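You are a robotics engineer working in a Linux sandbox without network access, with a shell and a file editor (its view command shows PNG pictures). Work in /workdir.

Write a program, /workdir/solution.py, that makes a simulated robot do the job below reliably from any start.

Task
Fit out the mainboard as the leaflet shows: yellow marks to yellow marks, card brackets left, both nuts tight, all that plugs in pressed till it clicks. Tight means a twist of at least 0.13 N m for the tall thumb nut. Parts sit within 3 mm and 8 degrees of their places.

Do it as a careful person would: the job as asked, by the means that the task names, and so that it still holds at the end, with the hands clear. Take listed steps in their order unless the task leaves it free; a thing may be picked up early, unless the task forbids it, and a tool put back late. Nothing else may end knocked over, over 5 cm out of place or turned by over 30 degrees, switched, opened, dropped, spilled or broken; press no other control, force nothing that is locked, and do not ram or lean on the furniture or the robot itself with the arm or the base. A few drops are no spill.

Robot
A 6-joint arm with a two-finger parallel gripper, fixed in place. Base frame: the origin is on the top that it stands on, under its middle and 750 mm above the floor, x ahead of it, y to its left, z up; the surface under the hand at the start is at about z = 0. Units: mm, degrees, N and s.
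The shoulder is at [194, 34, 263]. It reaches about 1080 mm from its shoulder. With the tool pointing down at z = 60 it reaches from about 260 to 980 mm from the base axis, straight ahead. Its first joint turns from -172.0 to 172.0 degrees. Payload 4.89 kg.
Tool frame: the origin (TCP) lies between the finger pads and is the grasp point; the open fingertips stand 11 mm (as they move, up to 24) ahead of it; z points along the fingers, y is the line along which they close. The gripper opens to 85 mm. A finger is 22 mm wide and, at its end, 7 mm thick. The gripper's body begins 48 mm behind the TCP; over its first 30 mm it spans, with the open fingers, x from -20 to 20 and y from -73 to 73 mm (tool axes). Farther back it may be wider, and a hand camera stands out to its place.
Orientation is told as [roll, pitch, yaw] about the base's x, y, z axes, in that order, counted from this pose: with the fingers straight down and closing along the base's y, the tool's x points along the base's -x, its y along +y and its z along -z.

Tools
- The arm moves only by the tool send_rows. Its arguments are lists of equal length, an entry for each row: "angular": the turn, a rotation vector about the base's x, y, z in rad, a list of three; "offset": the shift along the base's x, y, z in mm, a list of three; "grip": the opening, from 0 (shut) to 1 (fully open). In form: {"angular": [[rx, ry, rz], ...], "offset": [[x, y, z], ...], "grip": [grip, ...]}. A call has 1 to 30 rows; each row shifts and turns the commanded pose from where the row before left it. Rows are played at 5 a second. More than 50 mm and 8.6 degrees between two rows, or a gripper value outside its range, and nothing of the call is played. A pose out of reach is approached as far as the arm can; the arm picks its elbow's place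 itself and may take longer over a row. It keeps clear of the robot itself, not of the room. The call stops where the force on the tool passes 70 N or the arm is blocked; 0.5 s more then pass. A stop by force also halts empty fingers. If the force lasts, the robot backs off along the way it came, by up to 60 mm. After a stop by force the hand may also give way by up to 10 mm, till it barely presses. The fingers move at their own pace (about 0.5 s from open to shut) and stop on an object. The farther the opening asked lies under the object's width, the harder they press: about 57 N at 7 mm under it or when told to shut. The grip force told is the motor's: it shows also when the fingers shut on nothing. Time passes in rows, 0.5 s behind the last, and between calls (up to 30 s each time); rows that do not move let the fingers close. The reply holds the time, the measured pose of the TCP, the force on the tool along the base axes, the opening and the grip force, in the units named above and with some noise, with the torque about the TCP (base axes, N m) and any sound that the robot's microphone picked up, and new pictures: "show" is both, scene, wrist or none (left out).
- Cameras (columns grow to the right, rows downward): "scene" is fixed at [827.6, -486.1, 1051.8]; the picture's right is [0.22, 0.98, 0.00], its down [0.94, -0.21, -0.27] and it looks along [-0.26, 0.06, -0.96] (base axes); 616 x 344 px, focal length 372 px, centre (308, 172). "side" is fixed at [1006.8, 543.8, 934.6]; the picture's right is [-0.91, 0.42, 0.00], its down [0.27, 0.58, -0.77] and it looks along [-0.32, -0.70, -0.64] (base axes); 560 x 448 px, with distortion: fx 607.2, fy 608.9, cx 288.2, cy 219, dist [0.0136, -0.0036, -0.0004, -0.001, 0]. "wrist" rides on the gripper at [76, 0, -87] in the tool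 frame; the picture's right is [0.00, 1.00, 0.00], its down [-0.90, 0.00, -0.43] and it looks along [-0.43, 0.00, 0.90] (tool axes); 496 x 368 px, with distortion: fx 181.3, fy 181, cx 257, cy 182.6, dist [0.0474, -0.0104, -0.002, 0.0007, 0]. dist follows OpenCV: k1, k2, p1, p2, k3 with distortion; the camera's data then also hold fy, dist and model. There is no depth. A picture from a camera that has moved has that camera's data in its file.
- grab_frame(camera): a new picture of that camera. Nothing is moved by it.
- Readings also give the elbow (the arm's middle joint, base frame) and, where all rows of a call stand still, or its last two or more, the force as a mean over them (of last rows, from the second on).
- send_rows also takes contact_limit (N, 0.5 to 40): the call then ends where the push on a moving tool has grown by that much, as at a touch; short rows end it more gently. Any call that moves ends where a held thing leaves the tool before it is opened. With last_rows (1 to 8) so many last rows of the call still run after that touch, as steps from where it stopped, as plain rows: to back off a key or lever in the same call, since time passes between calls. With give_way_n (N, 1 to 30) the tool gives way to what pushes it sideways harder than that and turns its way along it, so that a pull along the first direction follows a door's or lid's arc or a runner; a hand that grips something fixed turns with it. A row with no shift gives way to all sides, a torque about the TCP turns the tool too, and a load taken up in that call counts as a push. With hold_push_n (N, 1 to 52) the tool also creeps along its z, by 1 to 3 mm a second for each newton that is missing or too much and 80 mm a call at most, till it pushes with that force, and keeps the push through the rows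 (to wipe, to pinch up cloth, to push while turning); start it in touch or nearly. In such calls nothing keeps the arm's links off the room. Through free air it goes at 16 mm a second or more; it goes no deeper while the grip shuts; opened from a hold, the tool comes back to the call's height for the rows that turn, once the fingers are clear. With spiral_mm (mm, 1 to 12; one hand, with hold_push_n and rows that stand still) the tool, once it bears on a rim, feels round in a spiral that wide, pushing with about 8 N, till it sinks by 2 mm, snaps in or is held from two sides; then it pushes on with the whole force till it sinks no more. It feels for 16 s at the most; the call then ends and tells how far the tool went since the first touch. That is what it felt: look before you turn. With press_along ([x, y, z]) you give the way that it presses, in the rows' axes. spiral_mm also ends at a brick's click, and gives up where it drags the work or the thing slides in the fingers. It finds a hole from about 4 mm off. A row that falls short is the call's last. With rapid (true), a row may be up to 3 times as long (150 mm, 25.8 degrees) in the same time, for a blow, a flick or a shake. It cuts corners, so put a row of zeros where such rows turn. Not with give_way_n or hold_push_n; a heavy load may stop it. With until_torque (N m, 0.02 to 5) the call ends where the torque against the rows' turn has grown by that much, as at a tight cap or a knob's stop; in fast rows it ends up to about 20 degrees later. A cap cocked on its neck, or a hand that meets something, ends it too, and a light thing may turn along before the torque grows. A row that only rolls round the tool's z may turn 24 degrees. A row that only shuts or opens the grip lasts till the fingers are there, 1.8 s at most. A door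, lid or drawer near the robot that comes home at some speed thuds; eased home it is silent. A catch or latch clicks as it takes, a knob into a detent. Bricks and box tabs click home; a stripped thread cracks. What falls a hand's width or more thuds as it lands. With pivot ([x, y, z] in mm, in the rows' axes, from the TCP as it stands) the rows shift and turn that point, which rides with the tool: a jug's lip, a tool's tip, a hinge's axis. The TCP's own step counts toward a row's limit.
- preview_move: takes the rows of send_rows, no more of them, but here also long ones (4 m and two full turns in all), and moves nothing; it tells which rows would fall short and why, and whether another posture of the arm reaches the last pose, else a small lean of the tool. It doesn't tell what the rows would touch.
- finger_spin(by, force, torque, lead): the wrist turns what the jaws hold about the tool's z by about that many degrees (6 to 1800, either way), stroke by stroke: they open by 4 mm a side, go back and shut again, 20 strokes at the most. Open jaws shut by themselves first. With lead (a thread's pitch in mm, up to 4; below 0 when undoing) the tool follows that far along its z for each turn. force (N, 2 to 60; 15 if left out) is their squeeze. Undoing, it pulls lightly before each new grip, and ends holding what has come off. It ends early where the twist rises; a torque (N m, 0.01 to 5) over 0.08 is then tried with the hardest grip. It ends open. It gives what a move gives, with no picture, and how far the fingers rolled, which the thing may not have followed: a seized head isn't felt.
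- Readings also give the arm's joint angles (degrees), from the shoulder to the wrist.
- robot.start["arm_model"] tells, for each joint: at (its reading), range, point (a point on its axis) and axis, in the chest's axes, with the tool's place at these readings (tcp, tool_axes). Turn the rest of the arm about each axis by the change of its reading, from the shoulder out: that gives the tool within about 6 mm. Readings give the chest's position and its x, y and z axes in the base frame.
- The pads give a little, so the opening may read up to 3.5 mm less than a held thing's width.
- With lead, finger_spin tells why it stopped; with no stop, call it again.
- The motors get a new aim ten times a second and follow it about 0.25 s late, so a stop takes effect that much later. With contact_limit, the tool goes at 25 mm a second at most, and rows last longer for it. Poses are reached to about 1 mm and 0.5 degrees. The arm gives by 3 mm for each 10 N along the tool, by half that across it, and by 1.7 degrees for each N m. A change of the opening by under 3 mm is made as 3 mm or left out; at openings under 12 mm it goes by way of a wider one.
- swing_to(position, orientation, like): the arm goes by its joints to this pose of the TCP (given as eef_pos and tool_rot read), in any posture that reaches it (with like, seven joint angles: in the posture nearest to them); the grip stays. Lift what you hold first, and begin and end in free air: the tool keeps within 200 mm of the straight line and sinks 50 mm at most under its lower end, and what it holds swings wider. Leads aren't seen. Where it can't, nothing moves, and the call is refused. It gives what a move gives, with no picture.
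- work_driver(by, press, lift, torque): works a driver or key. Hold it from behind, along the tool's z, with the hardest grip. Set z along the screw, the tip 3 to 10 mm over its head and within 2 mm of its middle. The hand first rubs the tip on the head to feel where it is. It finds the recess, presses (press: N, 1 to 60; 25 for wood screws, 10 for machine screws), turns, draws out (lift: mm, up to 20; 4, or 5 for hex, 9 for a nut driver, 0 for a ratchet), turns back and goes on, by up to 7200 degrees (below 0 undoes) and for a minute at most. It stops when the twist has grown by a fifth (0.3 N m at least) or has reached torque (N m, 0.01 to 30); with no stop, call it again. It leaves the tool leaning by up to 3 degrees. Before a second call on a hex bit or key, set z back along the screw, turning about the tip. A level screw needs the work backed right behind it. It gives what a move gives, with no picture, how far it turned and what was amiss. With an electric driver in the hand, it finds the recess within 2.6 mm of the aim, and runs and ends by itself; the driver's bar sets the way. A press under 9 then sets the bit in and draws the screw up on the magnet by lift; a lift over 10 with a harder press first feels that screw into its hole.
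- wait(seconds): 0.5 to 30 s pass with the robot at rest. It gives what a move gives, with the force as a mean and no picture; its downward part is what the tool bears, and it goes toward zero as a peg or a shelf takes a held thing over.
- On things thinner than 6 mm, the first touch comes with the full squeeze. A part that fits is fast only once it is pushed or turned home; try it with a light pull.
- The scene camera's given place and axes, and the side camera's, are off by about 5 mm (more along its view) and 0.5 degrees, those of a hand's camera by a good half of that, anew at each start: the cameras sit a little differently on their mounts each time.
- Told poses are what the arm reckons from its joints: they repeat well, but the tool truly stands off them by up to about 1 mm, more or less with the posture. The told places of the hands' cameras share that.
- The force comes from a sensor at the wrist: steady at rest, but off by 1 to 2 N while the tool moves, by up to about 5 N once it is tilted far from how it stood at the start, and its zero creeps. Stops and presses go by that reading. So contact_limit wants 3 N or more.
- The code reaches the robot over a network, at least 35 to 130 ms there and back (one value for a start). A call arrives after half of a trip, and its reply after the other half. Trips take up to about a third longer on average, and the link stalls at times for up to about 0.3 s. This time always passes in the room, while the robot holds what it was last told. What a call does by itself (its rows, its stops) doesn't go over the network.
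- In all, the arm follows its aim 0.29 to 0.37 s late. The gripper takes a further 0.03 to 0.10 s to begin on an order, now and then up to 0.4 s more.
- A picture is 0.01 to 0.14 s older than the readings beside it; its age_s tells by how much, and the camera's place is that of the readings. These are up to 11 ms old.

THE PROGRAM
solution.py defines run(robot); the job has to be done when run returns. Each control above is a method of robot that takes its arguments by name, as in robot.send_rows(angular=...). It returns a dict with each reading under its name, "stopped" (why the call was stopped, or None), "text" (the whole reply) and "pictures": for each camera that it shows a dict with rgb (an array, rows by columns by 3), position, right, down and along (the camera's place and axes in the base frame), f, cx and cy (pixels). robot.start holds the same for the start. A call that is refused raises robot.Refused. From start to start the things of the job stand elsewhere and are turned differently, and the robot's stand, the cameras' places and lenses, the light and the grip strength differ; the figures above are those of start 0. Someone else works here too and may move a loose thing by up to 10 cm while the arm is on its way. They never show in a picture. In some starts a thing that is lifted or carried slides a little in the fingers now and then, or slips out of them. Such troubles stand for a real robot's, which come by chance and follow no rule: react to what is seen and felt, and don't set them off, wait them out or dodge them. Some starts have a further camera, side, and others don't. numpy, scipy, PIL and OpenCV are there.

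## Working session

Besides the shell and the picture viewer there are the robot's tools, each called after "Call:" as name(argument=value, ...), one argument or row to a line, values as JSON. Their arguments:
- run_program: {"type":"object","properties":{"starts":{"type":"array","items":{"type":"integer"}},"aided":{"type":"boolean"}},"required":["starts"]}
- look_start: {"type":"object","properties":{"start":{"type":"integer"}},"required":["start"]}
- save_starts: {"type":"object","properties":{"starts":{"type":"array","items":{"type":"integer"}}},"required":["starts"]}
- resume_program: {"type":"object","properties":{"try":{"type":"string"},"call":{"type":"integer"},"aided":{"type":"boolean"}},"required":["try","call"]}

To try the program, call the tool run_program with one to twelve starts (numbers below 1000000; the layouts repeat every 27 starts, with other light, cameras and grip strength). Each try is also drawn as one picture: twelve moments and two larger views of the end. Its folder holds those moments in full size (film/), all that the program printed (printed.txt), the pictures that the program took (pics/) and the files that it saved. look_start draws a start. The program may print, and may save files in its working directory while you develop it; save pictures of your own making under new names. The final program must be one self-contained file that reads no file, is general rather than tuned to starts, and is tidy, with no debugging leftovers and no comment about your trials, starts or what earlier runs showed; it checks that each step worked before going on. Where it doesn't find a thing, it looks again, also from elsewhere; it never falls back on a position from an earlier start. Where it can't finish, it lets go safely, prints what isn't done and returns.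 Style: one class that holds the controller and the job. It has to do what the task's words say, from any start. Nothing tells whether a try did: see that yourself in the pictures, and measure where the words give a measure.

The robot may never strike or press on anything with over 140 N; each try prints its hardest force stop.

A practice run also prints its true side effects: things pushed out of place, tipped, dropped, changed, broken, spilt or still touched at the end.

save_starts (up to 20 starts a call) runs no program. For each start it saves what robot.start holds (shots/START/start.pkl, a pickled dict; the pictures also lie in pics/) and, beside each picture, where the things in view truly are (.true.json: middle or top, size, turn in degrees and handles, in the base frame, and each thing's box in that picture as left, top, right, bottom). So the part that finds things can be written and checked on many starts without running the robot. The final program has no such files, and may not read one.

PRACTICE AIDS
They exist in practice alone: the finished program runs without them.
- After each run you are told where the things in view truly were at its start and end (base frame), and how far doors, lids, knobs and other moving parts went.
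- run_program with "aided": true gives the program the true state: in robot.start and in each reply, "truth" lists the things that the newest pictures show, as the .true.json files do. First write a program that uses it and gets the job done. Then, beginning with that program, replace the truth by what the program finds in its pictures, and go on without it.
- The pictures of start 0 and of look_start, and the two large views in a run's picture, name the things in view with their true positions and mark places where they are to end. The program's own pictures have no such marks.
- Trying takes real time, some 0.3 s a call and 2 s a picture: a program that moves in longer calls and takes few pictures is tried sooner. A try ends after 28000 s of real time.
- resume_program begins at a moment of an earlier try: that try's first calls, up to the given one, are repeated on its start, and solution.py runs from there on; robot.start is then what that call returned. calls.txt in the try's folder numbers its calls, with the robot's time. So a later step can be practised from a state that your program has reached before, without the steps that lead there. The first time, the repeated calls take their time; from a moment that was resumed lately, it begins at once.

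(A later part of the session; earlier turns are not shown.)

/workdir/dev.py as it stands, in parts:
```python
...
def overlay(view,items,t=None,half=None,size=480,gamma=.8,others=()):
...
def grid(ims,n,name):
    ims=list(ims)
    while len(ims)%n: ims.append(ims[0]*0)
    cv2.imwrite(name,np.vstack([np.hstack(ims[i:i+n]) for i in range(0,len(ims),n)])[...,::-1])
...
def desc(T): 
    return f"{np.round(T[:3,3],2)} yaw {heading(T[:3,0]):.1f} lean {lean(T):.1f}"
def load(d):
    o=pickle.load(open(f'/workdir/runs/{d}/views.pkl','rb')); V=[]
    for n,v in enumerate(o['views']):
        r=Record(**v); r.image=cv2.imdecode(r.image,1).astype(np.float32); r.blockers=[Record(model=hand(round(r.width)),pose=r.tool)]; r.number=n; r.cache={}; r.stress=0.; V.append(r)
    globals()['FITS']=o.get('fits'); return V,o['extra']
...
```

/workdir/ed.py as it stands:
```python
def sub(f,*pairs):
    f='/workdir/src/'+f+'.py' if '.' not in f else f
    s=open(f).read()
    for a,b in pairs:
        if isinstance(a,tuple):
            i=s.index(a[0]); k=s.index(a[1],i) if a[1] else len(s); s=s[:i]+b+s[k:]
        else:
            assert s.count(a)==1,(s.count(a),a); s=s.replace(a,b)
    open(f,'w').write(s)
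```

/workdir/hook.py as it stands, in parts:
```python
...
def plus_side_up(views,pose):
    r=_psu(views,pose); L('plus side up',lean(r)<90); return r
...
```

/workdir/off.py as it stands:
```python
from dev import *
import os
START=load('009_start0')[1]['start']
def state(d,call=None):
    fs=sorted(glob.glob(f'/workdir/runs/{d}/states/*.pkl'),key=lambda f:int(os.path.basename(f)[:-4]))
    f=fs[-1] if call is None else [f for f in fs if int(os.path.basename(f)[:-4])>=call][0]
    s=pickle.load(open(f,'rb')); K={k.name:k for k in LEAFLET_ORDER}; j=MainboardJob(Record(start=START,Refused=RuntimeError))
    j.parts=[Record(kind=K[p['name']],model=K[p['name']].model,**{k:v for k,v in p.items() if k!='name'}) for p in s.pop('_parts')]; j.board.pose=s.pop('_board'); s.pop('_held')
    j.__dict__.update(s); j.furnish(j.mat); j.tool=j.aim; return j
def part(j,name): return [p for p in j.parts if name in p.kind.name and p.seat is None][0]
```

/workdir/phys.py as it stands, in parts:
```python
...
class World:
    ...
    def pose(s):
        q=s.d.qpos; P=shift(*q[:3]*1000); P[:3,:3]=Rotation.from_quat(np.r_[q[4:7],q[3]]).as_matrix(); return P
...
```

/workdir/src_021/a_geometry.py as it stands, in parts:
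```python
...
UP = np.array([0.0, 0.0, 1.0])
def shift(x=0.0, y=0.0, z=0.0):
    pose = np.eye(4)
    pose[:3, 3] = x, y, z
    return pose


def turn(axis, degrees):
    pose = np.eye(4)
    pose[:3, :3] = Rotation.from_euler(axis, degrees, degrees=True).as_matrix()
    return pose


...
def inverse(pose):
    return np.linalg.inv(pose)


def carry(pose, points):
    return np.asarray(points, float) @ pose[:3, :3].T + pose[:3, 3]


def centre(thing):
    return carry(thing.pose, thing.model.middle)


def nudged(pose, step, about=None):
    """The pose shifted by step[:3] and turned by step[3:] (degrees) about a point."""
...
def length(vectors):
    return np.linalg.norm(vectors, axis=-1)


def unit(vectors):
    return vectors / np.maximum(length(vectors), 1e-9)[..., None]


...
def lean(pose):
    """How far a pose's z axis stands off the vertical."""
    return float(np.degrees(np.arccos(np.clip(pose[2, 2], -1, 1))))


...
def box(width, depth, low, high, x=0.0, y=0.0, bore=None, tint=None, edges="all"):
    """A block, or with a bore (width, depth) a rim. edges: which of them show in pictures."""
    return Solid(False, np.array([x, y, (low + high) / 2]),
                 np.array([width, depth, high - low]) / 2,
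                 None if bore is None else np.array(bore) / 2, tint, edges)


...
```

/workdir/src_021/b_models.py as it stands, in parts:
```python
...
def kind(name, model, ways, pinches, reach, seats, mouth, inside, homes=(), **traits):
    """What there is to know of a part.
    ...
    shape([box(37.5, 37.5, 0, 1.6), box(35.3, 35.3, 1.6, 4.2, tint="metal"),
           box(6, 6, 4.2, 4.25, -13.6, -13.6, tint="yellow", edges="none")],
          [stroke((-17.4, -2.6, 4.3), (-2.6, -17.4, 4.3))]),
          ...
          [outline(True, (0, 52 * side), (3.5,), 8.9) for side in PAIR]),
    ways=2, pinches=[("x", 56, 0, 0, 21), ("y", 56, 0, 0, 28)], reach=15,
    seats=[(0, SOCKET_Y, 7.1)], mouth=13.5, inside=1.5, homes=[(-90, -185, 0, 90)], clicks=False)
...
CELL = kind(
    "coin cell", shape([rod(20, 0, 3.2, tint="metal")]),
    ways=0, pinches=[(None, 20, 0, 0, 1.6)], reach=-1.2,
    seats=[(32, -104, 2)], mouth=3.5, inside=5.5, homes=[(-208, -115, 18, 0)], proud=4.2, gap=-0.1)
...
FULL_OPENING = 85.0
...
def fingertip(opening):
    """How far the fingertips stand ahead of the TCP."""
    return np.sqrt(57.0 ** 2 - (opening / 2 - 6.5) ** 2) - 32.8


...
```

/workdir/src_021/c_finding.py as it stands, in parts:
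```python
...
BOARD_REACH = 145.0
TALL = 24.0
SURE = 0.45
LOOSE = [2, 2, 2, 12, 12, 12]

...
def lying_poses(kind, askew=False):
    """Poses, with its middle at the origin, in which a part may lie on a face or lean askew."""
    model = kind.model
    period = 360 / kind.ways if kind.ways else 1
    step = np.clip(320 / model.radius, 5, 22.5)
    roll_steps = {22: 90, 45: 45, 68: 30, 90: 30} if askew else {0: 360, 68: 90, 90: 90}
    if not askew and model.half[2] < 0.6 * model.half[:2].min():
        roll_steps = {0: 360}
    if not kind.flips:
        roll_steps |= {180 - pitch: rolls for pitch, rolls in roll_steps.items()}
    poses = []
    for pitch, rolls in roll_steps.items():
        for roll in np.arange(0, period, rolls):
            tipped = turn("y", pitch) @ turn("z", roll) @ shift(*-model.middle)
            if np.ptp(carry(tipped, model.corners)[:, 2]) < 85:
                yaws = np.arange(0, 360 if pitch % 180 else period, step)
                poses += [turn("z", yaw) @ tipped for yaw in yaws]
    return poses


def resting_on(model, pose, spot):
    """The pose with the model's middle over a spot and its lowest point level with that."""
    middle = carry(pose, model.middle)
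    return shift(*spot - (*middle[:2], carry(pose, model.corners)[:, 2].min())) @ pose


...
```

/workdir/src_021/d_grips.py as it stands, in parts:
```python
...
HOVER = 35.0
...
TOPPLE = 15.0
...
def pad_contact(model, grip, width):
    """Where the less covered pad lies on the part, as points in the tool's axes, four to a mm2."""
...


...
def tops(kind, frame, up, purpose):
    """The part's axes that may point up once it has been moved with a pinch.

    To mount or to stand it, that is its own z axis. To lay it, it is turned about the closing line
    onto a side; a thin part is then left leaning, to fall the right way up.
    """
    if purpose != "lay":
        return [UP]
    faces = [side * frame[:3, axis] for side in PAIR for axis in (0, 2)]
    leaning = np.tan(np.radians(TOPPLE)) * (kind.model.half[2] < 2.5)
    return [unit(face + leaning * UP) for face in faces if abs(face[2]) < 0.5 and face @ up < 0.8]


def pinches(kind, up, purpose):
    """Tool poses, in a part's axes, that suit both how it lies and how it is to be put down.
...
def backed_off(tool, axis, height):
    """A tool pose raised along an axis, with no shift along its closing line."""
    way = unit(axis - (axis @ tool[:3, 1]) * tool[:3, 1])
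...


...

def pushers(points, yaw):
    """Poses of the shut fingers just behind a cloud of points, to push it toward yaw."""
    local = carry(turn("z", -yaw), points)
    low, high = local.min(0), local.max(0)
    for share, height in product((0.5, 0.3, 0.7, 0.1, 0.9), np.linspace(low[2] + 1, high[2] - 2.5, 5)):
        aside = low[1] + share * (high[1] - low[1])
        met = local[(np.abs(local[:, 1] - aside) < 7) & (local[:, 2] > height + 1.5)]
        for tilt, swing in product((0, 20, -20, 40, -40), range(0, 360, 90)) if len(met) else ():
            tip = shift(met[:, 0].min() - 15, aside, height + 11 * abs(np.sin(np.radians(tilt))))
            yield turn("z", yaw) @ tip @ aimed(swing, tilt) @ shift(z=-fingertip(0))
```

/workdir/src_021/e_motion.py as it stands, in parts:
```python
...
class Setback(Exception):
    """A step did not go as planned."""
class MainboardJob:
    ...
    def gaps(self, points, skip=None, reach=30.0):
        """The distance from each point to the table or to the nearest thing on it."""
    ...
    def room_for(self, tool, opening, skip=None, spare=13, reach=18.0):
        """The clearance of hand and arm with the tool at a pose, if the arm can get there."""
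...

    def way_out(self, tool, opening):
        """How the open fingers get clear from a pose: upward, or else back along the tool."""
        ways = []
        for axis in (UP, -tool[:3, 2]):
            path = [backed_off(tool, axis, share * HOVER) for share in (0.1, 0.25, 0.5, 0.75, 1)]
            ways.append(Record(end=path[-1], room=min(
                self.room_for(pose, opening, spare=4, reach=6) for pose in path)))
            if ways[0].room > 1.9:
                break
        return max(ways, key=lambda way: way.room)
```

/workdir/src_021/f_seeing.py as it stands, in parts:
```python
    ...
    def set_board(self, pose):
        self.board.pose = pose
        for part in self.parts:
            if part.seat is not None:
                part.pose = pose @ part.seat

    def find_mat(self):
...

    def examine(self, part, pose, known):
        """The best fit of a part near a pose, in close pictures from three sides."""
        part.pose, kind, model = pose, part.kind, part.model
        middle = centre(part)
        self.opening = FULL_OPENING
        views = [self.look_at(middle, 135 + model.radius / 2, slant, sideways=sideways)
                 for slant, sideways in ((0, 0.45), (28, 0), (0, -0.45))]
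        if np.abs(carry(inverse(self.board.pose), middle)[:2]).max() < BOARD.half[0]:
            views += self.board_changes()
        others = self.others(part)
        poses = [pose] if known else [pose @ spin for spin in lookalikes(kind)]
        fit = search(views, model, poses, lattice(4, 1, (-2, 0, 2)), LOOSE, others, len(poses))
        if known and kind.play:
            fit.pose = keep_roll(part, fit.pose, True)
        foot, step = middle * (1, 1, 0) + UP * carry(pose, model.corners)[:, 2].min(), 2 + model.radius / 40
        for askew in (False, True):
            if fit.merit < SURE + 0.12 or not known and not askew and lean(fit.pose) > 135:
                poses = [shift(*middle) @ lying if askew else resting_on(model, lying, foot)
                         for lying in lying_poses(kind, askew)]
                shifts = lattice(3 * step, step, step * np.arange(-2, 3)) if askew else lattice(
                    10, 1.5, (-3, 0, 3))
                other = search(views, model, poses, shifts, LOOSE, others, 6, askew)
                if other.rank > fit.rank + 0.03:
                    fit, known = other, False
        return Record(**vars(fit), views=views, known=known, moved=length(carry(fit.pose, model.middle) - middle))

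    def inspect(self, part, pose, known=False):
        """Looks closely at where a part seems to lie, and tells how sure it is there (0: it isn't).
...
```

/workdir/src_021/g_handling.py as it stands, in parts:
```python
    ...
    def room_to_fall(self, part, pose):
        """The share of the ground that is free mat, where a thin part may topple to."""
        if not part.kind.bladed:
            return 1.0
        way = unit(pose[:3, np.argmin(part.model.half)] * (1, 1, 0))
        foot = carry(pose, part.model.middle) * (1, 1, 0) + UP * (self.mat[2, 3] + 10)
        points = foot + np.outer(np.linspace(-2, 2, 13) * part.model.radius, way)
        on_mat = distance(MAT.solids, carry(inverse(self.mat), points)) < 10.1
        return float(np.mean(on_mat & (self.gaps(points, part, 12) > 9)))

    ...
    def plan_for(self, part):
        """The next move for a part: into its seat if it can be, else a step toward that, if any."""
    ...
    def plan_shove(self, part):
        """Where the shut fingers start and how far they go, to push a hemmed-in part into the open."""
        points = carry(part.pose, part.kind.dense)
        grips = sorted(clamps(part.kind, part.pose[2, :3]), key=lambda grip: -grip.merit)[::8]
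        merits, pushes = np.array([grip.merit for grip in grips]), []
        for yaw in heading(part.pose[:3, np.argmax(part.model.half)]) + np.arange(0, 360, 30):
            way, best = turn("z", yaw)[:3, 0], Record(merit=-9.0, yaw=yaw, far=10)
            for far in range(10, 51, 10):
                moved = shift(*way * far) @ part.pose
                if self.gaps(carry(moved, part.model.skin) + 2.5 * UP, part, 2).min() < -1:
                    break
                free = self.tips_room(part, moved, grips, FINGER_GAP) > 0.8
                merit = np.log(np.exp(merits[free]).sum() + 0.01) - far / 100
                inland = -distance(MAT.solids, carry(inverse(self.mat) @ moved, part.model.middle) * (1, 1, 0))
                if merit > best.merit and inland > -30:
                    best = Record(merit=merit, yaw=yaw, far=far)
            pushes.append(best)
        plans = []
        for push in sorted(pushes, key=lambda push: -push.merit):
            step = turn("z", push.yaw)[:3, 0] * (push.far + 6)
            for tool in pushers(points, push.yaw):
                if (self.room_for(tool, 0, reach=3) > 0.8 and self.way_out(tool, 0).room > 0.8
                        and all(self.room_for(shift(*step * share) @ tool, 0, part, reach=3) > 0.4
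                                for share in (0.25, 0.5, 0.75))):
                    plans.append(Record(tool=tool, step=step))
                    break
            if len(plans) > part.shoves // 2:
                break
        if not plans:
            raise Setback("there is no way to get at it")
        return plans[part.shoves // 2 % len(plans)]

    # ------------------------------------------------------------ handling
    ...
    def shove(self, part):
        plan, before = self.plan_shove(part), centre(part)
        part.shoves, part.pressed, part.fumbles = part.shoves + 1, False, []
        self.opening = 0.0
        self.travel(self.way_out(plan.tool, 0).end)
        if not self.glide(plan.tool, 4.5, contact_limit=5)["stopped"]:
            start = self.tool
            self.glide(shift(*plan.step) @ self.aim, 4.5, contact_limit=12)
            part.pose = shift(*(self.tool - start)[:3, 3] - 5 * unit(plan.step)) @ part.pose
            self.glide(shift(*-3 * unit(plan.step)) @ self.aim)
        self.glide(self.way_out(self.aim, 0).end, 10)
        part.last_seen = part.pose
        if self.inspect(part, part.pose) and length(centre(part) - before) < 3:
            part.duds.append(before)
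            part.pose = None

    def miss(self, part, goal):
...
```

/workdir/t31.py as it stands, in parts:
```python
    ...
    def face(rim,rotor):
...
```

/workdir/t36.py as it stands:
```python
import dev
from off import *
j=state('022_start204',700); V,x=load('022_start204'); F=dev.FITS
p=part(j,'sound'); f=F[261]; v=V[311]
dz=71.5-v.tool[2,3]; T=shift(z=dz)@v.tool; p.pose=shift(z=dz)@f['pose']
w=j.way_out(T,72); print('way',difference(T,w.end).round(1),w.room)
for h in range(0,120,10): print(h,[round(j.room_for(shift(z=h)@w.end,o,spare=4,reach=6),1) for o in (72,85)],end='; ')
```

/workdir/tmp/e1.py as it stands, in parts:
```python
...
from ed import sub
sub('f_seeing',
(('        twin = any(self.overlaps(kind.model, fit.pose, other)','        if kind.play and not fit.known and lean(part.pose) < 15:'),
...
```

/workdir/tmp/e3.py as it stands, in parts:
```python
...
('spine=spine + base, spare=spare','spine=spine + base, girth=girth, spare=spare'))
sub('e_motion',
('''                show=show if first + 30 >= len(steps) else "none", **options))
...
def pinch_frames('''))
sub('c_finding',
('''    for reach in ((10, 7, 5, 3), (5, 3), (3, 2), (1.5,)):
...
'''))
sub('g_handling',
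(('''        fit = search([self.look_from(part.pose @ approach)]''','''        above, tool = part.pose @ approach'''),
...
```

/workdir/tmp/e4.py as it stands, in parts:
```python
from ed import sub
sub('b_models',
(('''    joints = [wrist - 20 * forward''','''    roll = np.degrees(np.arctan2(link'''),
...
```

```bash
cd /workdir && python lg.py '022_start207' 'sink' 0 | cut -c1-140 | grep -v "plan_for\|line_up\|{push\|^[0-9]* touch\|{cl: 3.5" | head -90; grep -n "thud" runs/022_start207/log.txt | cut -c1-60
```

```text
##### 022_start207
102 ===== heat sink
104 > pick heat sink at [-90.2 -185.2 15.7] lean 0 tilt 45 w 56.0 area 479 room 4.2
108 > set_down at [154. -125. 62.] lean 90 w 56.0
110 inhand 94 heat sink v [64] s0.54 n218 [0,0.4,-1.7,0.8,0.3,0.1] lean 89.3
114 > inspect heat sink at [169.9 -125. 62.] lean 90 K
117 < inspect 00
117 SETBACK it did not stay where it was put
118 FLIPPED None
120 > find_again heat sink
126 > inspect heat sink at [225.5 -130.3 25.1] lean 177
129 < inspect 0.7 lean 164 TE [0. -0.7 0.5] tilt 164 yaw 4.0 (est -176)
129 > pick heat sink at [225.5 -130.6 25.9] lean 164 tilt 38 w 56.0 area 314 room 1.8
133 > set_down at [186. -125. 62.] lean 90 w 56.0
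135 inhand 104 heat sink v [80] s0.78 n167 [0,0.5,-1.8,-0.3,0.2,0] lean 89.5
139 > inspect heat sink at [169.7 -124.9 62.1] lean 90 K
147 < inspect 00
147 SETBACK it did not stay where it was put
148 > find_again heat sink
150 > inspect heat sink at [119.3 -149. 25.3] lean 177
156 < inspect 0.6 lean 156 TE [-0.5 -0.5 -0.] tilt 155 yaw -170 (est 10)
156 > pick heat sink at [109.3 -142.2 26.4] lean 156 tilt 48 w 56.0 area 286 room 1.8
160 > set_down at [154. -125. 62.] lean 90 w 56.0
161 inhand 120 heat sink v [98] s0.56 n268 [0,1.8,-7.4,-4.3,0,0] lean 94.5
165 > inspect heat sink at [170.3 -124.8 62.1] lean 90 K
168 < inspect 00
168 SETBACK it did not stay where it was put
169 > find_again heat sink
175 > inspect heat sink at [230.9 -133.8 30.1] lean 174
178 < inspect 00
178 > inspect heat sink at [232.4 -133.4 26.3] lean 164
181 < inspect 0.7 lean 164 TE [-0.5 -0.3 0.5] tilt 164 yaw 173.0 (est 173)
181 > pick heat sink at [232.1 -133.2 25.8] lean 164 tilt 40 w 56.0 area 276 room 1.8
185 > set_down at [186. -125. 62.] lean 90 w 56.0
187 inhand 132 heat sink v [115] s0.77 n165 [0,-0.1,-1.8,-0.2,0.1,0] lean 89.7
191 > inspect heat sink at [170. -125.4 62.1] lean 90 K
197 < inspect 0.6 lean 156 TE [-0.2 -0.5 -0.2] tilt 155 yaw 12.0 (est 12)
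197 > pick heat sink at [110.3 -141.9 26.6] lean 156 tilt 50 w 56.0 area 149 room 2.0
201 > set_down at [154. -125. 62.] lean 90 w 56.0
202 inhand 140 heat sink v [123] s0.57 n260 [0,-0.3,-0.8,-0.3,-0.1,0] lean 90.4
206 > inspect heat sink at [170. -124.4 62.1] lean 90 K
209 < inspect 00
209 SETBACK it did not stay where it was put
210 > find_again heat sink
216 > inspect heat sink at [238.2 -134.4 26.5] lean 166
219 < inspect 0.7 lean 165 TE [-0.5 -0.4 0.4] tilt 164 yaw -5.0 (est -5)
219 > pick heat sink at [238.3 -134.2 26.] lean 165 tilt 40 w 56.0 area 276 room 1.8
223 > set_down at [359. -160. 62.] lean 90 w 56.0
224 inhand 149 heat sink v [137] s0.76 n141 [0.1,0.4,-1.7,0.7,0,0] lean 89.3
228 > inspect heat sink at [375.9 -159.5 62.1] lean 90 K
234 < inspect 0.6 lean 164 TE [-0.4 -0.9 0.5] tilt 164 yaw -21.0 (est 159)
234 > pick heat sink at [442.7 -154. 23.] lean 164 tilt 36 w 56.0 area 320 room 1.7
238 > set_down at [359. -160. 62.] lean 90 w 56.0
240 inhand 157 heat sink v [145] s0.63 n234 [0,-0.6,-3.4,-2.0,0,0] lean 92.2
244 {} [756.2,-34.2,107.0] F [-1.1,-1.3,-0.4] w 64.0 ,HEARD: 'thud,thud'
244 > inspect heat sink at [374.9 -160.2 62.1] lean 90 K
250 < inspect 00
250 SETBACK it did not stay where it was put
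251 > find_again heat sink
253 > inspect heat sink at [-4. 52.1 39.8] lean 2
258 < inspect 00
258 > inspect heat sink at [169.9 -72.7 75.3] lean 53
261 < inspect 00
265 > inspect heat sink at [454.9 -151.3 16.1] lean 180
268 < inspect 0.7 lean 180 TE [0.2 0 0.5] tilt 180 yaw 142.0 (est -38)
268 > pick heat sink at [454.9 -151.4 16.] lean 180 tilt 27 w 56.0 area 95 room 1.6
272 > set_down at [388.8 -168. 62.] lean 90 w 56.0
273 {} -> stopped in row 30: the held thing left the tool [767.0,-6.5,141.0] F [-2.0,-0.5,0.8] w 47.2
273 SETBACK stopped in row 30: the held thing left the tool
275 > find_again heat sink
277 > inspect heat sink at [-2.7 52.1 41.5] lean 5
282 < inspect 00
286 > inspect heat sink at [336.5 -137.9 21.5] lean 3
289 < inspect 0.6 lean 159 TE [-0.2 -1.2 0.5] tilt 160 yaw -21.0 (est -21)
289 > pick heat sink at [338.1 -137.8 24.9] lean 159 tilt 12 w 56.0 area 476 room 3.3
293 > set_down at [391. -160. 62.] lean 90 w 56.0
294 inhand 190 heat sink v [185] s0.58 n250 [0.1,1.3,0.1,0.6,-0.1,0] lean 90.4
298 > inspect heat sink at [374.8 -160. 62.1] lean 90 K
304 < inspect 00
304 SETBACK it did not stay where it was put
305 > find_again heat sink
307 > inspect heat sink at [-2.8 51.9 40.7] lean 5
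317 < inspect 00
317 > inspect heat sink at [178. -81. 69.5] lean 48
320 < inspect 00
324 > inspect heat sink at [323.3 -172.8 20.7] lean 172
327 < inspect 0.7 lean 172 TE [-0.3 -0.5 0.8] tilt 172 yaw -10 (est -10)
327 > pick heat sink at [323.4 -172.9 20.6] lean 172 tilt 49 w 56.0 area 270 room 1.8
331 > set_down at [391. -160. 62.] lean 90 w 56.0
332 {} -> stopped in row 6: the held thing left the tool [765.3,-66.5,124.5] F [-0.1,-0.6,0.4] w 47.2
554:[244 988s]     {} -> None [756.2, -34.2, 107.0] F [-1.1,
1783:[909 3354s]     {} -> stopped in row 10: the held thing
```

```bash
cd /workdir && python lg.py '022_start206' 'network' 0 | cut -c1-140 | grep -v "plan_for\|line_up\|{push\|^[0-9]* touch\|{cl: 3.5" | head -40; python lg.py '022_start205' 'beeper' 0 | cut -c1-140 | grep -v "plan_for\|line_up\|{push\|^[0-9]* touch\|{cl: 3.5" | head -30; grep STATE runs/022_start20[46]/log.txt | cut -d' ' -f3- | tr '\n' ' ' | sed 's/STATE //g'
```

```text
##### 022_start206
957 ===== network card
959 > pick network card at [-333.4 -10.9 45.5] lean 3 tilt 3 w 8.7 area 506 room 53.0
964 {} [0 0.2 48.1] [0 0.2 0.] F [-0.8,-0.2,-0.5] w 18.8 ,HEARD: 'thud','stops so far': '1,the hardest at 70 N'
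965 FORCED DROP network card [-77. -113. 104.]
966 SETBACK the held thing left the tool
968 > find_again network card
970 > inspect network card at [-71.2 -154.9 17.1] lean 92
##### 022_start205
833 ===== beeper
835 > pick beeper at [453.9 26.2 6.9] lean 90 tilt 0 ROUGH w 20.7 area 38 room 0.7
839 > set_down at [380. -149.6 8.4] lean 90 w 20.9
840 inhand 329 beeper v [407] s0.76 n76 [0,0,-1.5,-0.9,0,0] lean 90
844 > inspect beeper at [379.8 -160.2 7.6] lean 90
847 < inspect 0.7 lean 91 TE [1.1 -0.3 0.9] tilt 91 yaw -87.0 (est 93)
847 > pick beeper at [379.6 -159.4 7.1] lean 91 tilt 43 w 15.0 area 60 room 0.9
851 > set_down at [380. -160. 0.2] lean 0 w 14.8
852 inhand 332 beeper v [412] s0.68 n68 [0,0,-1.6,0.6,2.3,0] lean 2.6
856 > inspect beeper at [380.3 -159.9 10.5] lean 0 K
859 < inspect 0.6 lean 1 TE [0.9 -0.5 0.7] tilt 0 yaw 177.0 (est 0)
859 > pick beeper at [380.8 -159.6 10.4] lean 1 tilt 1 w 15.0 area 69 room 14.6
864 {} -> stopped in row 16: the held thing left the tool [0.8 2.4 49.0] [0 -0.1 0.5] F [0.1,-0.5,-1.5] w 6.7 ,'stops so far': '1,the hardes
864 SETBACK stopped in row 16: the held thing left the tool
866 > find_again beeper
42 wall 189s cpu 44s 96 wall 1509s cpu 805s 109 wall 1561s cpu 815s 122 wall 1620s cpu 820s 137 wall 1664s cpu 822s 150 wall 1698s cpu 824s 167 wall 2008s cpu 825s 200 wall 2396s cpu 828s 216 wall 2467s cpu 830s 280 wall 2889s cpu 908s 344 wall 3347s cpu 1015s 439 wall 4155s cpu 1322s 487 wall 4373s cpu 1369s 536 wall 5137s cpu 1722s 552 wall 5230s cpu 1726s 569 wall 5346s cpu 1729s 596 wall 5479s cpu 1733s 626 wall 5621s cpu 1744s 709 wall 6425s cpu 2061s 778 wall 7411s cpu 2693s 48 wall 250s cpu 69s 284 wall 3223s cpu 1613s 297 wall 3285s cpu 1626s 324 wall 3414s cpu 1648s 339 wall 3460s cpu 1651s 353 wall 3540s cpu 1653s 383 wall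 3909s cpu 1658s 410 wall 4241s cpu 1662s 424 wall 4287s cpu 1665s 479 wall 4616s cpu 1767s 583 wall 5570s cpu 2114s 641 wall 5949s cpu 2192s 685 wall 6220s cpu 2233s 704 wall 6333s cpu 2258s 778 wall 6592s cpu 2276s 795 wall 6681s cpu 2280s 823 wall 6798s cpu 2284s 853 wall 6936s cpu 2294s 913 wall 7305s cpu 2408s 957 wall 7446s cpu 2414s 
```

```bash
cd /workdir && python lg.py '022_start204' 'cell' 1 | grep "#" | cut -c1-130 | tail -9; python - <<'E'
from dev import *
V,x=load('022_start204'); import dev
fs=[f for f in dev.FITS if f['kind']=='coin cell' and f['who']=='search' and len(f['views'])==3 and V[f['views'][0]].call>513]
ims=[]
for f in (fs[0],fs[-1]):
    ims+=[overlay(V[n],[(CELL.model,f['pose'])],carry(f['pose'],CELL.model.middle),22,size=300) for n in f['views']]
    print(desc(inverse(V[-1].mat)@f['pose']),f['merit'])
grid(ims,6,'v/a.png')
E
```

```text
502 #200 coin cell v [216,217,218] s0.19 n280 m0.19 e03 c0.31 [4.0,0,-2.3,2.0,-5.6,0.5] lean 98.8
502 #201 coin cell v [216,217,218] s0.69 n195 m0.75 e0.39 c0.82 [7.7,2.8,-2.1,0.2,170.1,-4.5] lean 169.7
505 #202 coin cell v [219,220,221] s0.70 n180 m0.77 e0.42 c0.81 [0,0,-0.3,0.8,-1.7,0.2] lean 168.2
505 #203 coin cell v [219,220,221] s00 n0 m00 e00 c00 [-3.0,-9.0,-3.0,0,0,0] lean 0
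513 #204 coin cell v [228,227] s0.63 n125 m0.56 e0.17 c0.64 [-1.8,1.2,-0.5,-7.7,-2.9,0] lean 8.3
513 #205 coin cell v [226,229,227] s0.61 n205 m0.69 e0.41 c0.74 [-1.0,0.9,-1.5,-8.7,-1.8,-0.1] lean 9.0
516 #206 coin cell v [230,231,232] s0.59 n300 m0.70 e0.40 c0.81 [-0.6,0,0.1,1.0,-3.3,0.5] lean 9.3
524 #207 coin cell v [233,234,235] s0.64 n193 m0.71 e0.41 c0.74 [1.1,0.7,0.3,-1.2,1.4,-0.3] lean 170.3
524 #208 coin cell v [233,234,235] s00 n0 m00 e00 c00 [-3.0,-9.0,-3.0,0,0,0] lean 0
[ 198.31 -142.99   -1.4 ] yaw -89.2 lean 9.3 0.6971795416374476
[ 209.28 -149.88    1.51] yaw -89.8 lean 170.3 0.6926806987627071
```

View /workdir/v/a.png

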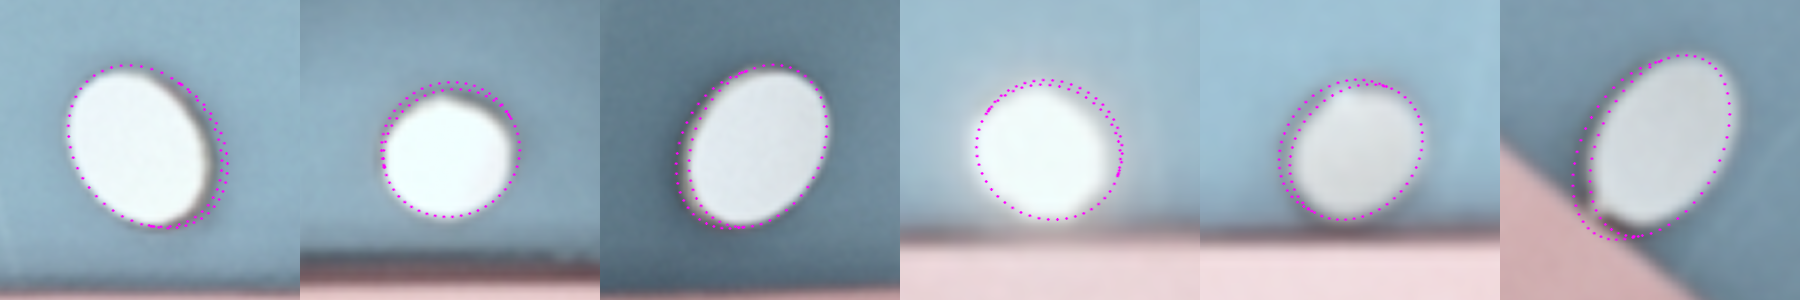

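```bash
cd /workdir && python - <<'E'
from ed import sub
sub('e_motion',
(('    def way_out(self, tool, opening):','        return max(ways'),
'''    def way_out(self, tool, opening):
        """How the open fingers get clear from a pose: upward, or else back along the tool.

        A slanting hand must also be free to rise from there, past whatever juts out above it.
        """
        ways, rises = [], (20, 40, 60) if lean(tool) < 150 else ()
        for axis in (UP, -tool[:3, 2]):
            path = [backed_off(tool, axis, share * HOVER) for share in (0.1, 0.25, 0.5, 0.75, 1)]
            rooms = [self.room_for(pose, opening, spare=4, reach=6) for pose in path]
            rooms += [self.room_for(shift(z=rise) @ path[-1], FULL_OPENING, spare=-np.inf, reach=6)
                      for rise in rises]
            ways.append(Record(end=path[-1], room=min(rooms)))
            if ways[0].room > 1.9:
                break
'''))
sub('d_grips',
('''    onto a side; a thin part is then left leaning, to fall the right way up.
''','''    onto a side; a flat part is then left leaning, to fall the right way up.
'''),
('''    leaning = np.tan(np.radians(TOPPLE)) * (kind.model.half[2] < 2.5)
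    return [unit(face + leaning * UP) for face in faces if abs(face[2]) < 0.5 and face @ up < 0.8]
''','''    leaning = np.tan(np.radians(TOPPLE)) * bool(kind.proud)
    return [unit(face + leaning * UP) for face in faces if abs(face[2]) < 0.5 and face @ up < 0.8
            and (kind.bladed or np.ptp(kind.model.corners @ face) < TALLEST_REST)]
'''),
(('def pushers(points, yaw):','            tip = shift(met'),
'''def pushers(points, yaw):
    """Poses of the shut fingers just behind a cloud of points, to push it toward yaw.

    They have to meet a steep face, or they would ride up over it.
    """
    local = carry(turn("z", -yaw), points)
    low, high = local.min(0), local.max(0)
    for share, height in product((0.5, 0.3, 0.7, 0.1, 0.9), np.linspace(low[2] + 1, high[2] - 2, 9)):
        aside = low[1] + share * (high[1] - low[1])
        met = local[(np.abs(local[:, 1] - aside) < 7) & (local[:, 2] > height + 0.5)]
        front = met[met[:, 0] < met[:, 0].min(initial=np.inf) + 2]
        if front[:, 2].max(initial=-np.inf) - height < min(4, (high[2] - low[2]) / 2):
            continue
        for tilt, swing in product((0, 20, -20, 40, -40), range(0, 360, 90)):
'''))
sub('c_finding',('[:, 2]) < 85:','[:, 2]) < TALLEST_REST:'),('TALL = 24.0\n','TALL = 24.0\nTALLEST_REST = 85.0\n'))
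sub('b_models',('''           box(6, 6, 4.2, 4.25, -13.6, -13.6, tint="yellow", edges="none")],''','''           box(6, 6, 4.2, 4.25, -13.6, -13.6, tint="yellow", edges="none"),
           box(37, 37, -0.02, 0, tint="green", edges="none")],'''))
sub('f_seeing',
('''    def examine(self, part, pose, known):''','''    def levelled(self, part, pose):
        """A flat part's pose, laid level on the ground if it lies nearly so and the ground is even."""
        middle = carry(pose, part.model.middle)
        swing = Rotation.align_vectors([UP * np.sign(pose[2, 2])], [pose[:3, 2]])[0].as_rotvec(degrees=True)
        rise = part.model.half[2] + 2 - self.gaps(middle[None] + 2 * UP, part)[0]
        level = nudged(pose, np.r_[0, 0, rise, swing], middle)
        even = self.gaps(carry(level, part.model.skin) + UP, part).min() > 0
        return level if even and length(swing) < 15 and abs(rise) < 3 else pose

    def examine(self, part, pose, known):'''),
('''        part.pose = pose
        if kind.play''','''        part.pose = self.levelled(part, pose) if kind.proud else pose
        if kind.play'''))
sub('g_handling',
('''        if not part.kind.bladed:
            return 1.0
        way = unit(pose[:3, np.argmin(part.model.half)] * (1, 1, 0))
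''','''        across = pose[:3, np.argmin(part.model.half)]
        if not (part.kind.bladed or part.kind.proud) or abs(across[2]) > 0.9:
            return 1.0
        way = unit(across * (1, 1, 0))
'''),
('''        if not plans:
            raise Setback("there is no way to get at it")
        return plans[part.shoves // 2 % len(plans)]
''','''        return plans[part.shoves // 2 % len(plans)] if plans else None
'''),
('''        plan, before = self.plan_shove(part), centre(part)
''','''        plan, before = self.plan_shove(part), centre(part)
        if not plan:
            self.distrust(part)
            raise Setback("there is no way to get at it")
'''),
('''        if self.inspect(part, part.pose) and length(centre(part) - before) < 3:
            part.duds.append(before)
            part.pose = None
''','''        if 0 < self.inspect(part, part.pose) < SURE + 0.3 and length(centre(part) - before) < 3:
            self.distrust(part)

    def distrust(self, part):
        """Has a part looked for anew, as what was taken for it may be something else."""
        part.duds.append(centre(part))
        part.pose = None
'''))
E
./build.sh; grep -n "def nudged" -A12 src/a_geometry.py; OMP_NUM_THREADS=1 python t36.py | sed 's/np.float64//g' | cut -c1-200; cat > t37.py <<'E'
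import dev
from off import *
import time
def show(j,p,plan):
    if plan is None: return None
    g=plan.grip; return f"rough {g.rough} w {g.width:.1f} tilt {180-lean(p.pose@g.pose):.0f}/{180-lean(plan.goal.pose@g.pose):.0f} goal {carry(inverse(j.mat),plan.goal.pose[:3,3]).round()} lean {lean(plan.goal.pose):.0f} seat {plan.goal.seat is not None} area {len(pad_contact(p.model,g.pose,g.width))/4}"
def fits(d,name,a,b):
    V,x=load(d); return V,[f for f in dev.FITS if name in f['kind'] and f['who']=='search' and len(f['views'])>=3 and a<=V[f['views'][0]].call<=b]
if __name__=='__main__':
    j=state('022_start205',390); V,F=fits('022_start205','memory',411,415); p=part(j,'memory'); p.pose=F[0]['pose']
    for n in (0,2,4):
        p.shoves=n; t=time.time(); s=j.plan_shove(p); B=inverse(j.board.pose); print('stick',carry(B@s.tool,(0,0,fingertip(0))).round(1),round(180-lean(s.tool)),(B[:3,:3]@s.step).round(),round(time.time()-t,1))
    j=state('022_start204',480); V,F=fits('022_start204','cell',514,524); p=part(j,'cell')
    for f in (F[0],F[-2]):
        p.pose=j.levelled(p,plus_side_up([V[n] for n in f['views']],f['pose'])); print('cell',desc(inverse(j.mat)@p.pose),show(j,p,j.plan_for(p)))
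    j=state('022_start207',100); p=part(j,'sink')
    for a,b in ((127,129),(151,156),(266,268)):
        V,F=fits('022_start207','sink',a,b); p.pose=max(F,key=lambda f:f['merit'])['pose']; t=time.time()
        for k in range(3):
            plan=j.plan_for(p); print('sink',desc(inverse(j.mat)@p.pose),show(j,p,plan),round(time.time()-t,1))
            if not plan or plan.goal.seat is not None: break
            p.pose=plan.goal.pose
E
OMP_NUM_THREADS=1 timeout 550 python t37.py
```

```text
52:def nudged(pose, step, about=None):
53-    """The pose shifted by step[:3] and turned by step[3:] (degrees) about a point."""
54-    about = pose[:3, 3] if about is None else about
55-    rotation = Rotation.from_rotvec(step[3:6], degrees=True).as_matrix()
56-    moved = np.eye(4)
57-    moved[:3, :3] = rotation @ pose[:3, :3]
58-    moved[:3, 3] = rotation @ (pose[:3, 3] - about) + about + step[:3]
59-    return moved
60-
61-
62-def difference(start, end):
63-    """The step that nudges one pose into another."""
64-    rotation = Rotation.from_matrix(end[:3, :3] @ start[:3, :3].T)
way [ -0.1 -34.8   3.8   0.    0.    0. ] 4.599866364578613
0 [(7.1), (7.1)]; 10 [(23.0), (23.0)]; 20 [(31.7), (31.7)]; 30 [(40.9), (40.9)]; 40 [(50.5), (50.5)]; 50 [(65.2), (65.2)]; 60 [(73.0), (73.0)]; 70 [(81.1), (81.1)]; 80 [(89.5), (89.5)]; 90 [(119.4), (
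stick [ 79.4 -33.9   8.6] 20 [-0. 56.  0.] 1.2
stick [ 76.2 -35.3   8.6] 20 [18. 31.  0.] 1.8
stick [ 76.  130.5  10.3] 20 [ 18. -31.   0.] 2.2
cell [ 198.52 -142.84    3.2 ] yaw -89.6 lean 180.0 rough False w 20.0 tilt 51/54 goal [ 199. -134.   18.] lean 75 seat False area 10.0
cell [ 209.08 -149.52    3.2 ] yaw -89.7 lean 180.0 rough False w 20.0 tilt 42/63 goal [ 171. -126.   18.] lean 75 seat False area 8.75
sink [ 221.91 -133.17   41.27] yaw 93.8 lean 163.9 rough True w 56.0 tilt 9/14 goal [ 375. -160.   32.] lean 180 seat False area 301.5 15.4
sink [ 375. -160.   32.] yaw 90.0 lean 180.0 rough True w 56.0 tilt 0/0 goal [ 375. -160.   32.] lean 180 seat False area 363.0 30.4
sink [ 375. -160.   32.] yaw 90.0 lean 180.0 rough True w 56.0 tilt 0/0 goal [ 375. -160.   32.] lean 180 seat False area 363.0 45.4
sink [ 110.56 -148.7    40.96] yaw -79.7 lean 155.5 rough True w 34.0 tilt 0/24 goal [ 170. -125.   32.] lean 180 seat False area 58.5 16.8
sink [ 170. -125.   32.] yaw 90.0 lean 180.0 rough True w 56.0 tilt 0/0 goal [ 170. -125.   32.] lean 180 seat False area 209.0 34.0
sink [ 170. -125.   32.] yaw 90.0 lean 180.0 rough True w 56.0 tilt 0/0 goal [ 170. -125.   32.] lean 180 seat False area 209.0 51.7
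sink [ 454.78 -151.29   31.95] yaw -127.7 lean 179.6 rough True w 34.0 tilt 15/15 goal [ 375. -160.   32.] lean 180 seat False area 122.5 14.5
sink [ 375. -160.   32.] yaw 90.0 lean 180.0 rough True w 56.0 tilt 0/0 goal [ 375. -160.   32.] lean 180 seat False area 363.0 28.5
sink [ 375. -160.   32.] yaw 90.0 lean 180.0 rough True w 56.0 tilt 0/0 goal [ 375. -160.   32.] lean 180 seat False area 363.0 41.3
```

```bash
cd /workdir && python - <<'E'
from ed import sub
sub('b_models',('''pinches=[("x", 56, 0, 0, 21), ("y", 56, 0, 0, 28)], reach=15,''','''pinches=[("x", 56, 0, 0, 21), ("y", 56, 0, 0, 28), ("y", 34, 0, 0, -6.5)], reach=15,'''))
sub('g_handling',
('''        merits, pushes = np.array([grip.merit for grip in grips]), []
''','''        merits, pushes = np.array([grip.merit for grip in grips]), []
        snag = min(self.gaps(points + UP, part, 2).min(), 0) - 0.8
'''),
('''                if self.gaps(carry(moved, part.model.skin) + 2.5 * UP, part, 2).min() < -1:
''','''                if self.gaps(points + UP + way * far, part, 2).min() < snag:
'''),
('if len(plans) > part.shoves // 2:','if len(plans) > part.shoves:'),
('plans[part.shoves // 2 % len(plans)]','plans[int(part.shoves) % len(plans)]'),
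('part.shoves + 1, False, []','part.shoves + 0.5, False, []'),
('''        if 0 < self.inspect(part, part.pose) < SURE + 0.3 and length(centre(part) - before) < 3:
            self.distrust(part)
''','''        if (merit := self.inspect(part, part.pose)) and length(centre(part) - before) < 3:
            part.shoves += 0.5
            if merit < SURE + 0.3:
                self.distrust(part)
'''))
E
sed -i 's/for n in (0,2,4)/for n in (0,1,2)/' t37.py; OMP_NUM_THREADS=1 timeout 550 python t37.py
```

```text
stick [ 79.4 -33.9   8.6] 20 [-0. 56.  0.] 1.2
stick [ 79.3 129.1  13.6] 20 [  0. -16.   0.] 1.4
stick [ 76.  130.5  11.9] 40 [  8. -14.   0.] 1.9
cell [ 198.52 -142.84    3.2 ] yaw -89.6 lean 180.0 rough False w 20.0 tilt 51/54 goal [ 199. -134.   18.] lean 75 seat False area 10.0
cell [ 209.08 -149.52    3.2 ] yaw -89.7 lean 180.0 rough False w 20.0 tilt 42/63 goal [ 171. -126.   18.] lean 75 seat False area 8.75
sink [ 221.91 -133.17   41.27] yaw 93.8 lean 163.9 rough True w 56.0 tilt 9/14 goal [ 375. -160.   32.] lean 180 seat False area 301.5 3.9
sink [ 375. -160.   32.] yaw -150.0 lean 180.0 rough False w 34.0 tilt 60/30 goal [ 367. -146.   28.] lean 90 seat False area 10.25 4.8
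sink [ 366.99 -146.14   28.  ] yaw -34.4 lean 90.0 rough False w 56.0 tilt 45/45 goal [ 375. -160.   -0.] lean 0 seat False area 379.25 5.3
sink [ 110.56 -148.7    40.96] yaw -79.7 lean 155.5 rough True w 34.0 tilt 0/24 goal [ 170. -125.   32.] lean 180 seat False area 58.5 7.1
sink [ 170. -125.   32.] yaw -180.0 lean 180.0 rough False w 34.0 tilt 57/33 goal [ 162. -111.   28.] lean 90 seat False area 24.0 8.4
sink [ 161.99 -111.14   28.  ] yaw -34.4 lean 90.0 rough False w 56.0 tilt 45/45 goal [ 375. -160.   -0.] lean 0 seat False area 379.25 9.1
sink [ 454.78 -151.29   31.95] yaw -127.7 lean 179.6 rough True w 34.0 tilt 15/15 goal [ 375. -160.   32.] lean 180 seat False area 122.5 3.6
sink [ 375. -160.   32.] yaw -150.0 lean 180.0 rough False w 34.0 tilt 60/30 goal [ 367. -146.   28.] lean 90 seat False area 10.25 4.6
sink [ 366.99 -146.14   28.  ] yaw -34.4 lean 90.0 rough False w 56.0 tilt 45/45 goal [ 375. -160.   -0.] lean 0 seat False area 379.25 5.0
```

```bash
cd /workdir && cat > t38.py <<'E'
from t37 import *
j=state('022_start207',100); p=part(j,'sink')
for z in (3,0,-3,-6.5):
    p.kind.pinches[2]=("y",34,0,0,z)
    for yaw in (-150,20):
        p.pose=resting_on(p.model,j.mat@turn('z',yaw)@turn('x',180),carry(j.mat,(375,-160,0))); print(z,yaw,show(j,p,j.plan_for(p)))
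E
OMP_NUM_THREADS=1 timeout 550 python t38.py
```

```text
3 -150 rough False w 34.0 tilt 60/30 goal [ 367. -146.   28.] lean 90 seat False area 5.75
3 20 rough True w 56.0 tilt 0/0 goal [ 375. -160.   32.] lean 180 seat False area 363.0
0 -150 rough False w 34.0 tilt 60/30 goal [ 367. -146.   28.] lean 90 seat False area 5.75
0 20 rough True w 56.0 tilt 0/0 goal [ 375. -160.   32.] lean 180 seat False area 363.0
-3 -150 rough False w 34.0 tilt 60/30 goal [ 367. -146.   28.] lean 90 seat False area 11.5
-3 20 rough True w 56.0 tilt 0/0 goal [ 375. -160.   32.] lean 180 seat False area 363.0
-6.5 -150 rough False w 34.0 tilt 60/30 goal [ 367. -146.   28.] lean 90 seat False area 10.5
-6.5 20 rough False w 34.0 tilt 54/36 goal [ 367. -146.   28.] lean 90 seat False area 3.75
```

```bash
cd /workdir && cat build.sh && ./build.sh && awk 'length>120' solution.py | head && wc -l solution.py && ls && diff -r src src_020 | wc -l
```

```text
#!/bin/bash
# build.sh            -> clean solution.py ; build.sh file.py -> solution.py with that dev script appended
cd /workdir; cat src/*.py > solution.py
if [ -n "$1" ]; then printf '\n\nexec(compile(open("/workdir/hook.py").read(),"hook.py","exec"))\n' >> solution.py; cat $1 >> solution.py; fi
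python -m py_compile solution.py
2286 solution.py
__pycache__
ba.py
ba1.py
build.sh
cal.pkl
cal6.pkl
d6.py
dev.py
dr.py
ed.py
ends.py
fake.py
fuzz.py
hook.py
lg.py
m1.py
m2.py
m3.py
m4.py
m5.py
m6.py
m7.py
m8.py
mkdrops.py
off.py
pfit.py
phys.py
pics
rect.py
rend.py
runs
sf.py
sh.py
sheet.py
shots
solution.py
src
src_013
src_014
src_015
src_016
src_018
src_019
src_020
src_021
start0
sumr.py
sv.py
t1.py
t10.py
t11.py
t12.py
t13.py
t14.py
t15.py
t16.py
t17.py
t18.py
t19.py
t2.py
t20.py
t21.py
t22.py
t23.py
t24.py
t25.py
t26.py
t27.py
t28.py
t29.py
t3.py
t30.py
t31.py
t32.py
t33.py
t34.py
t35.py
t36.py
t37.py
t38.py
t4.py
t5.py
t6.py
t7.py
t8.py
t9.py
tmp
up.py
v
x1.py
x2.py
x3.py
x4.py
x5.py
x6.py
x7.py
xlib.py
138
```

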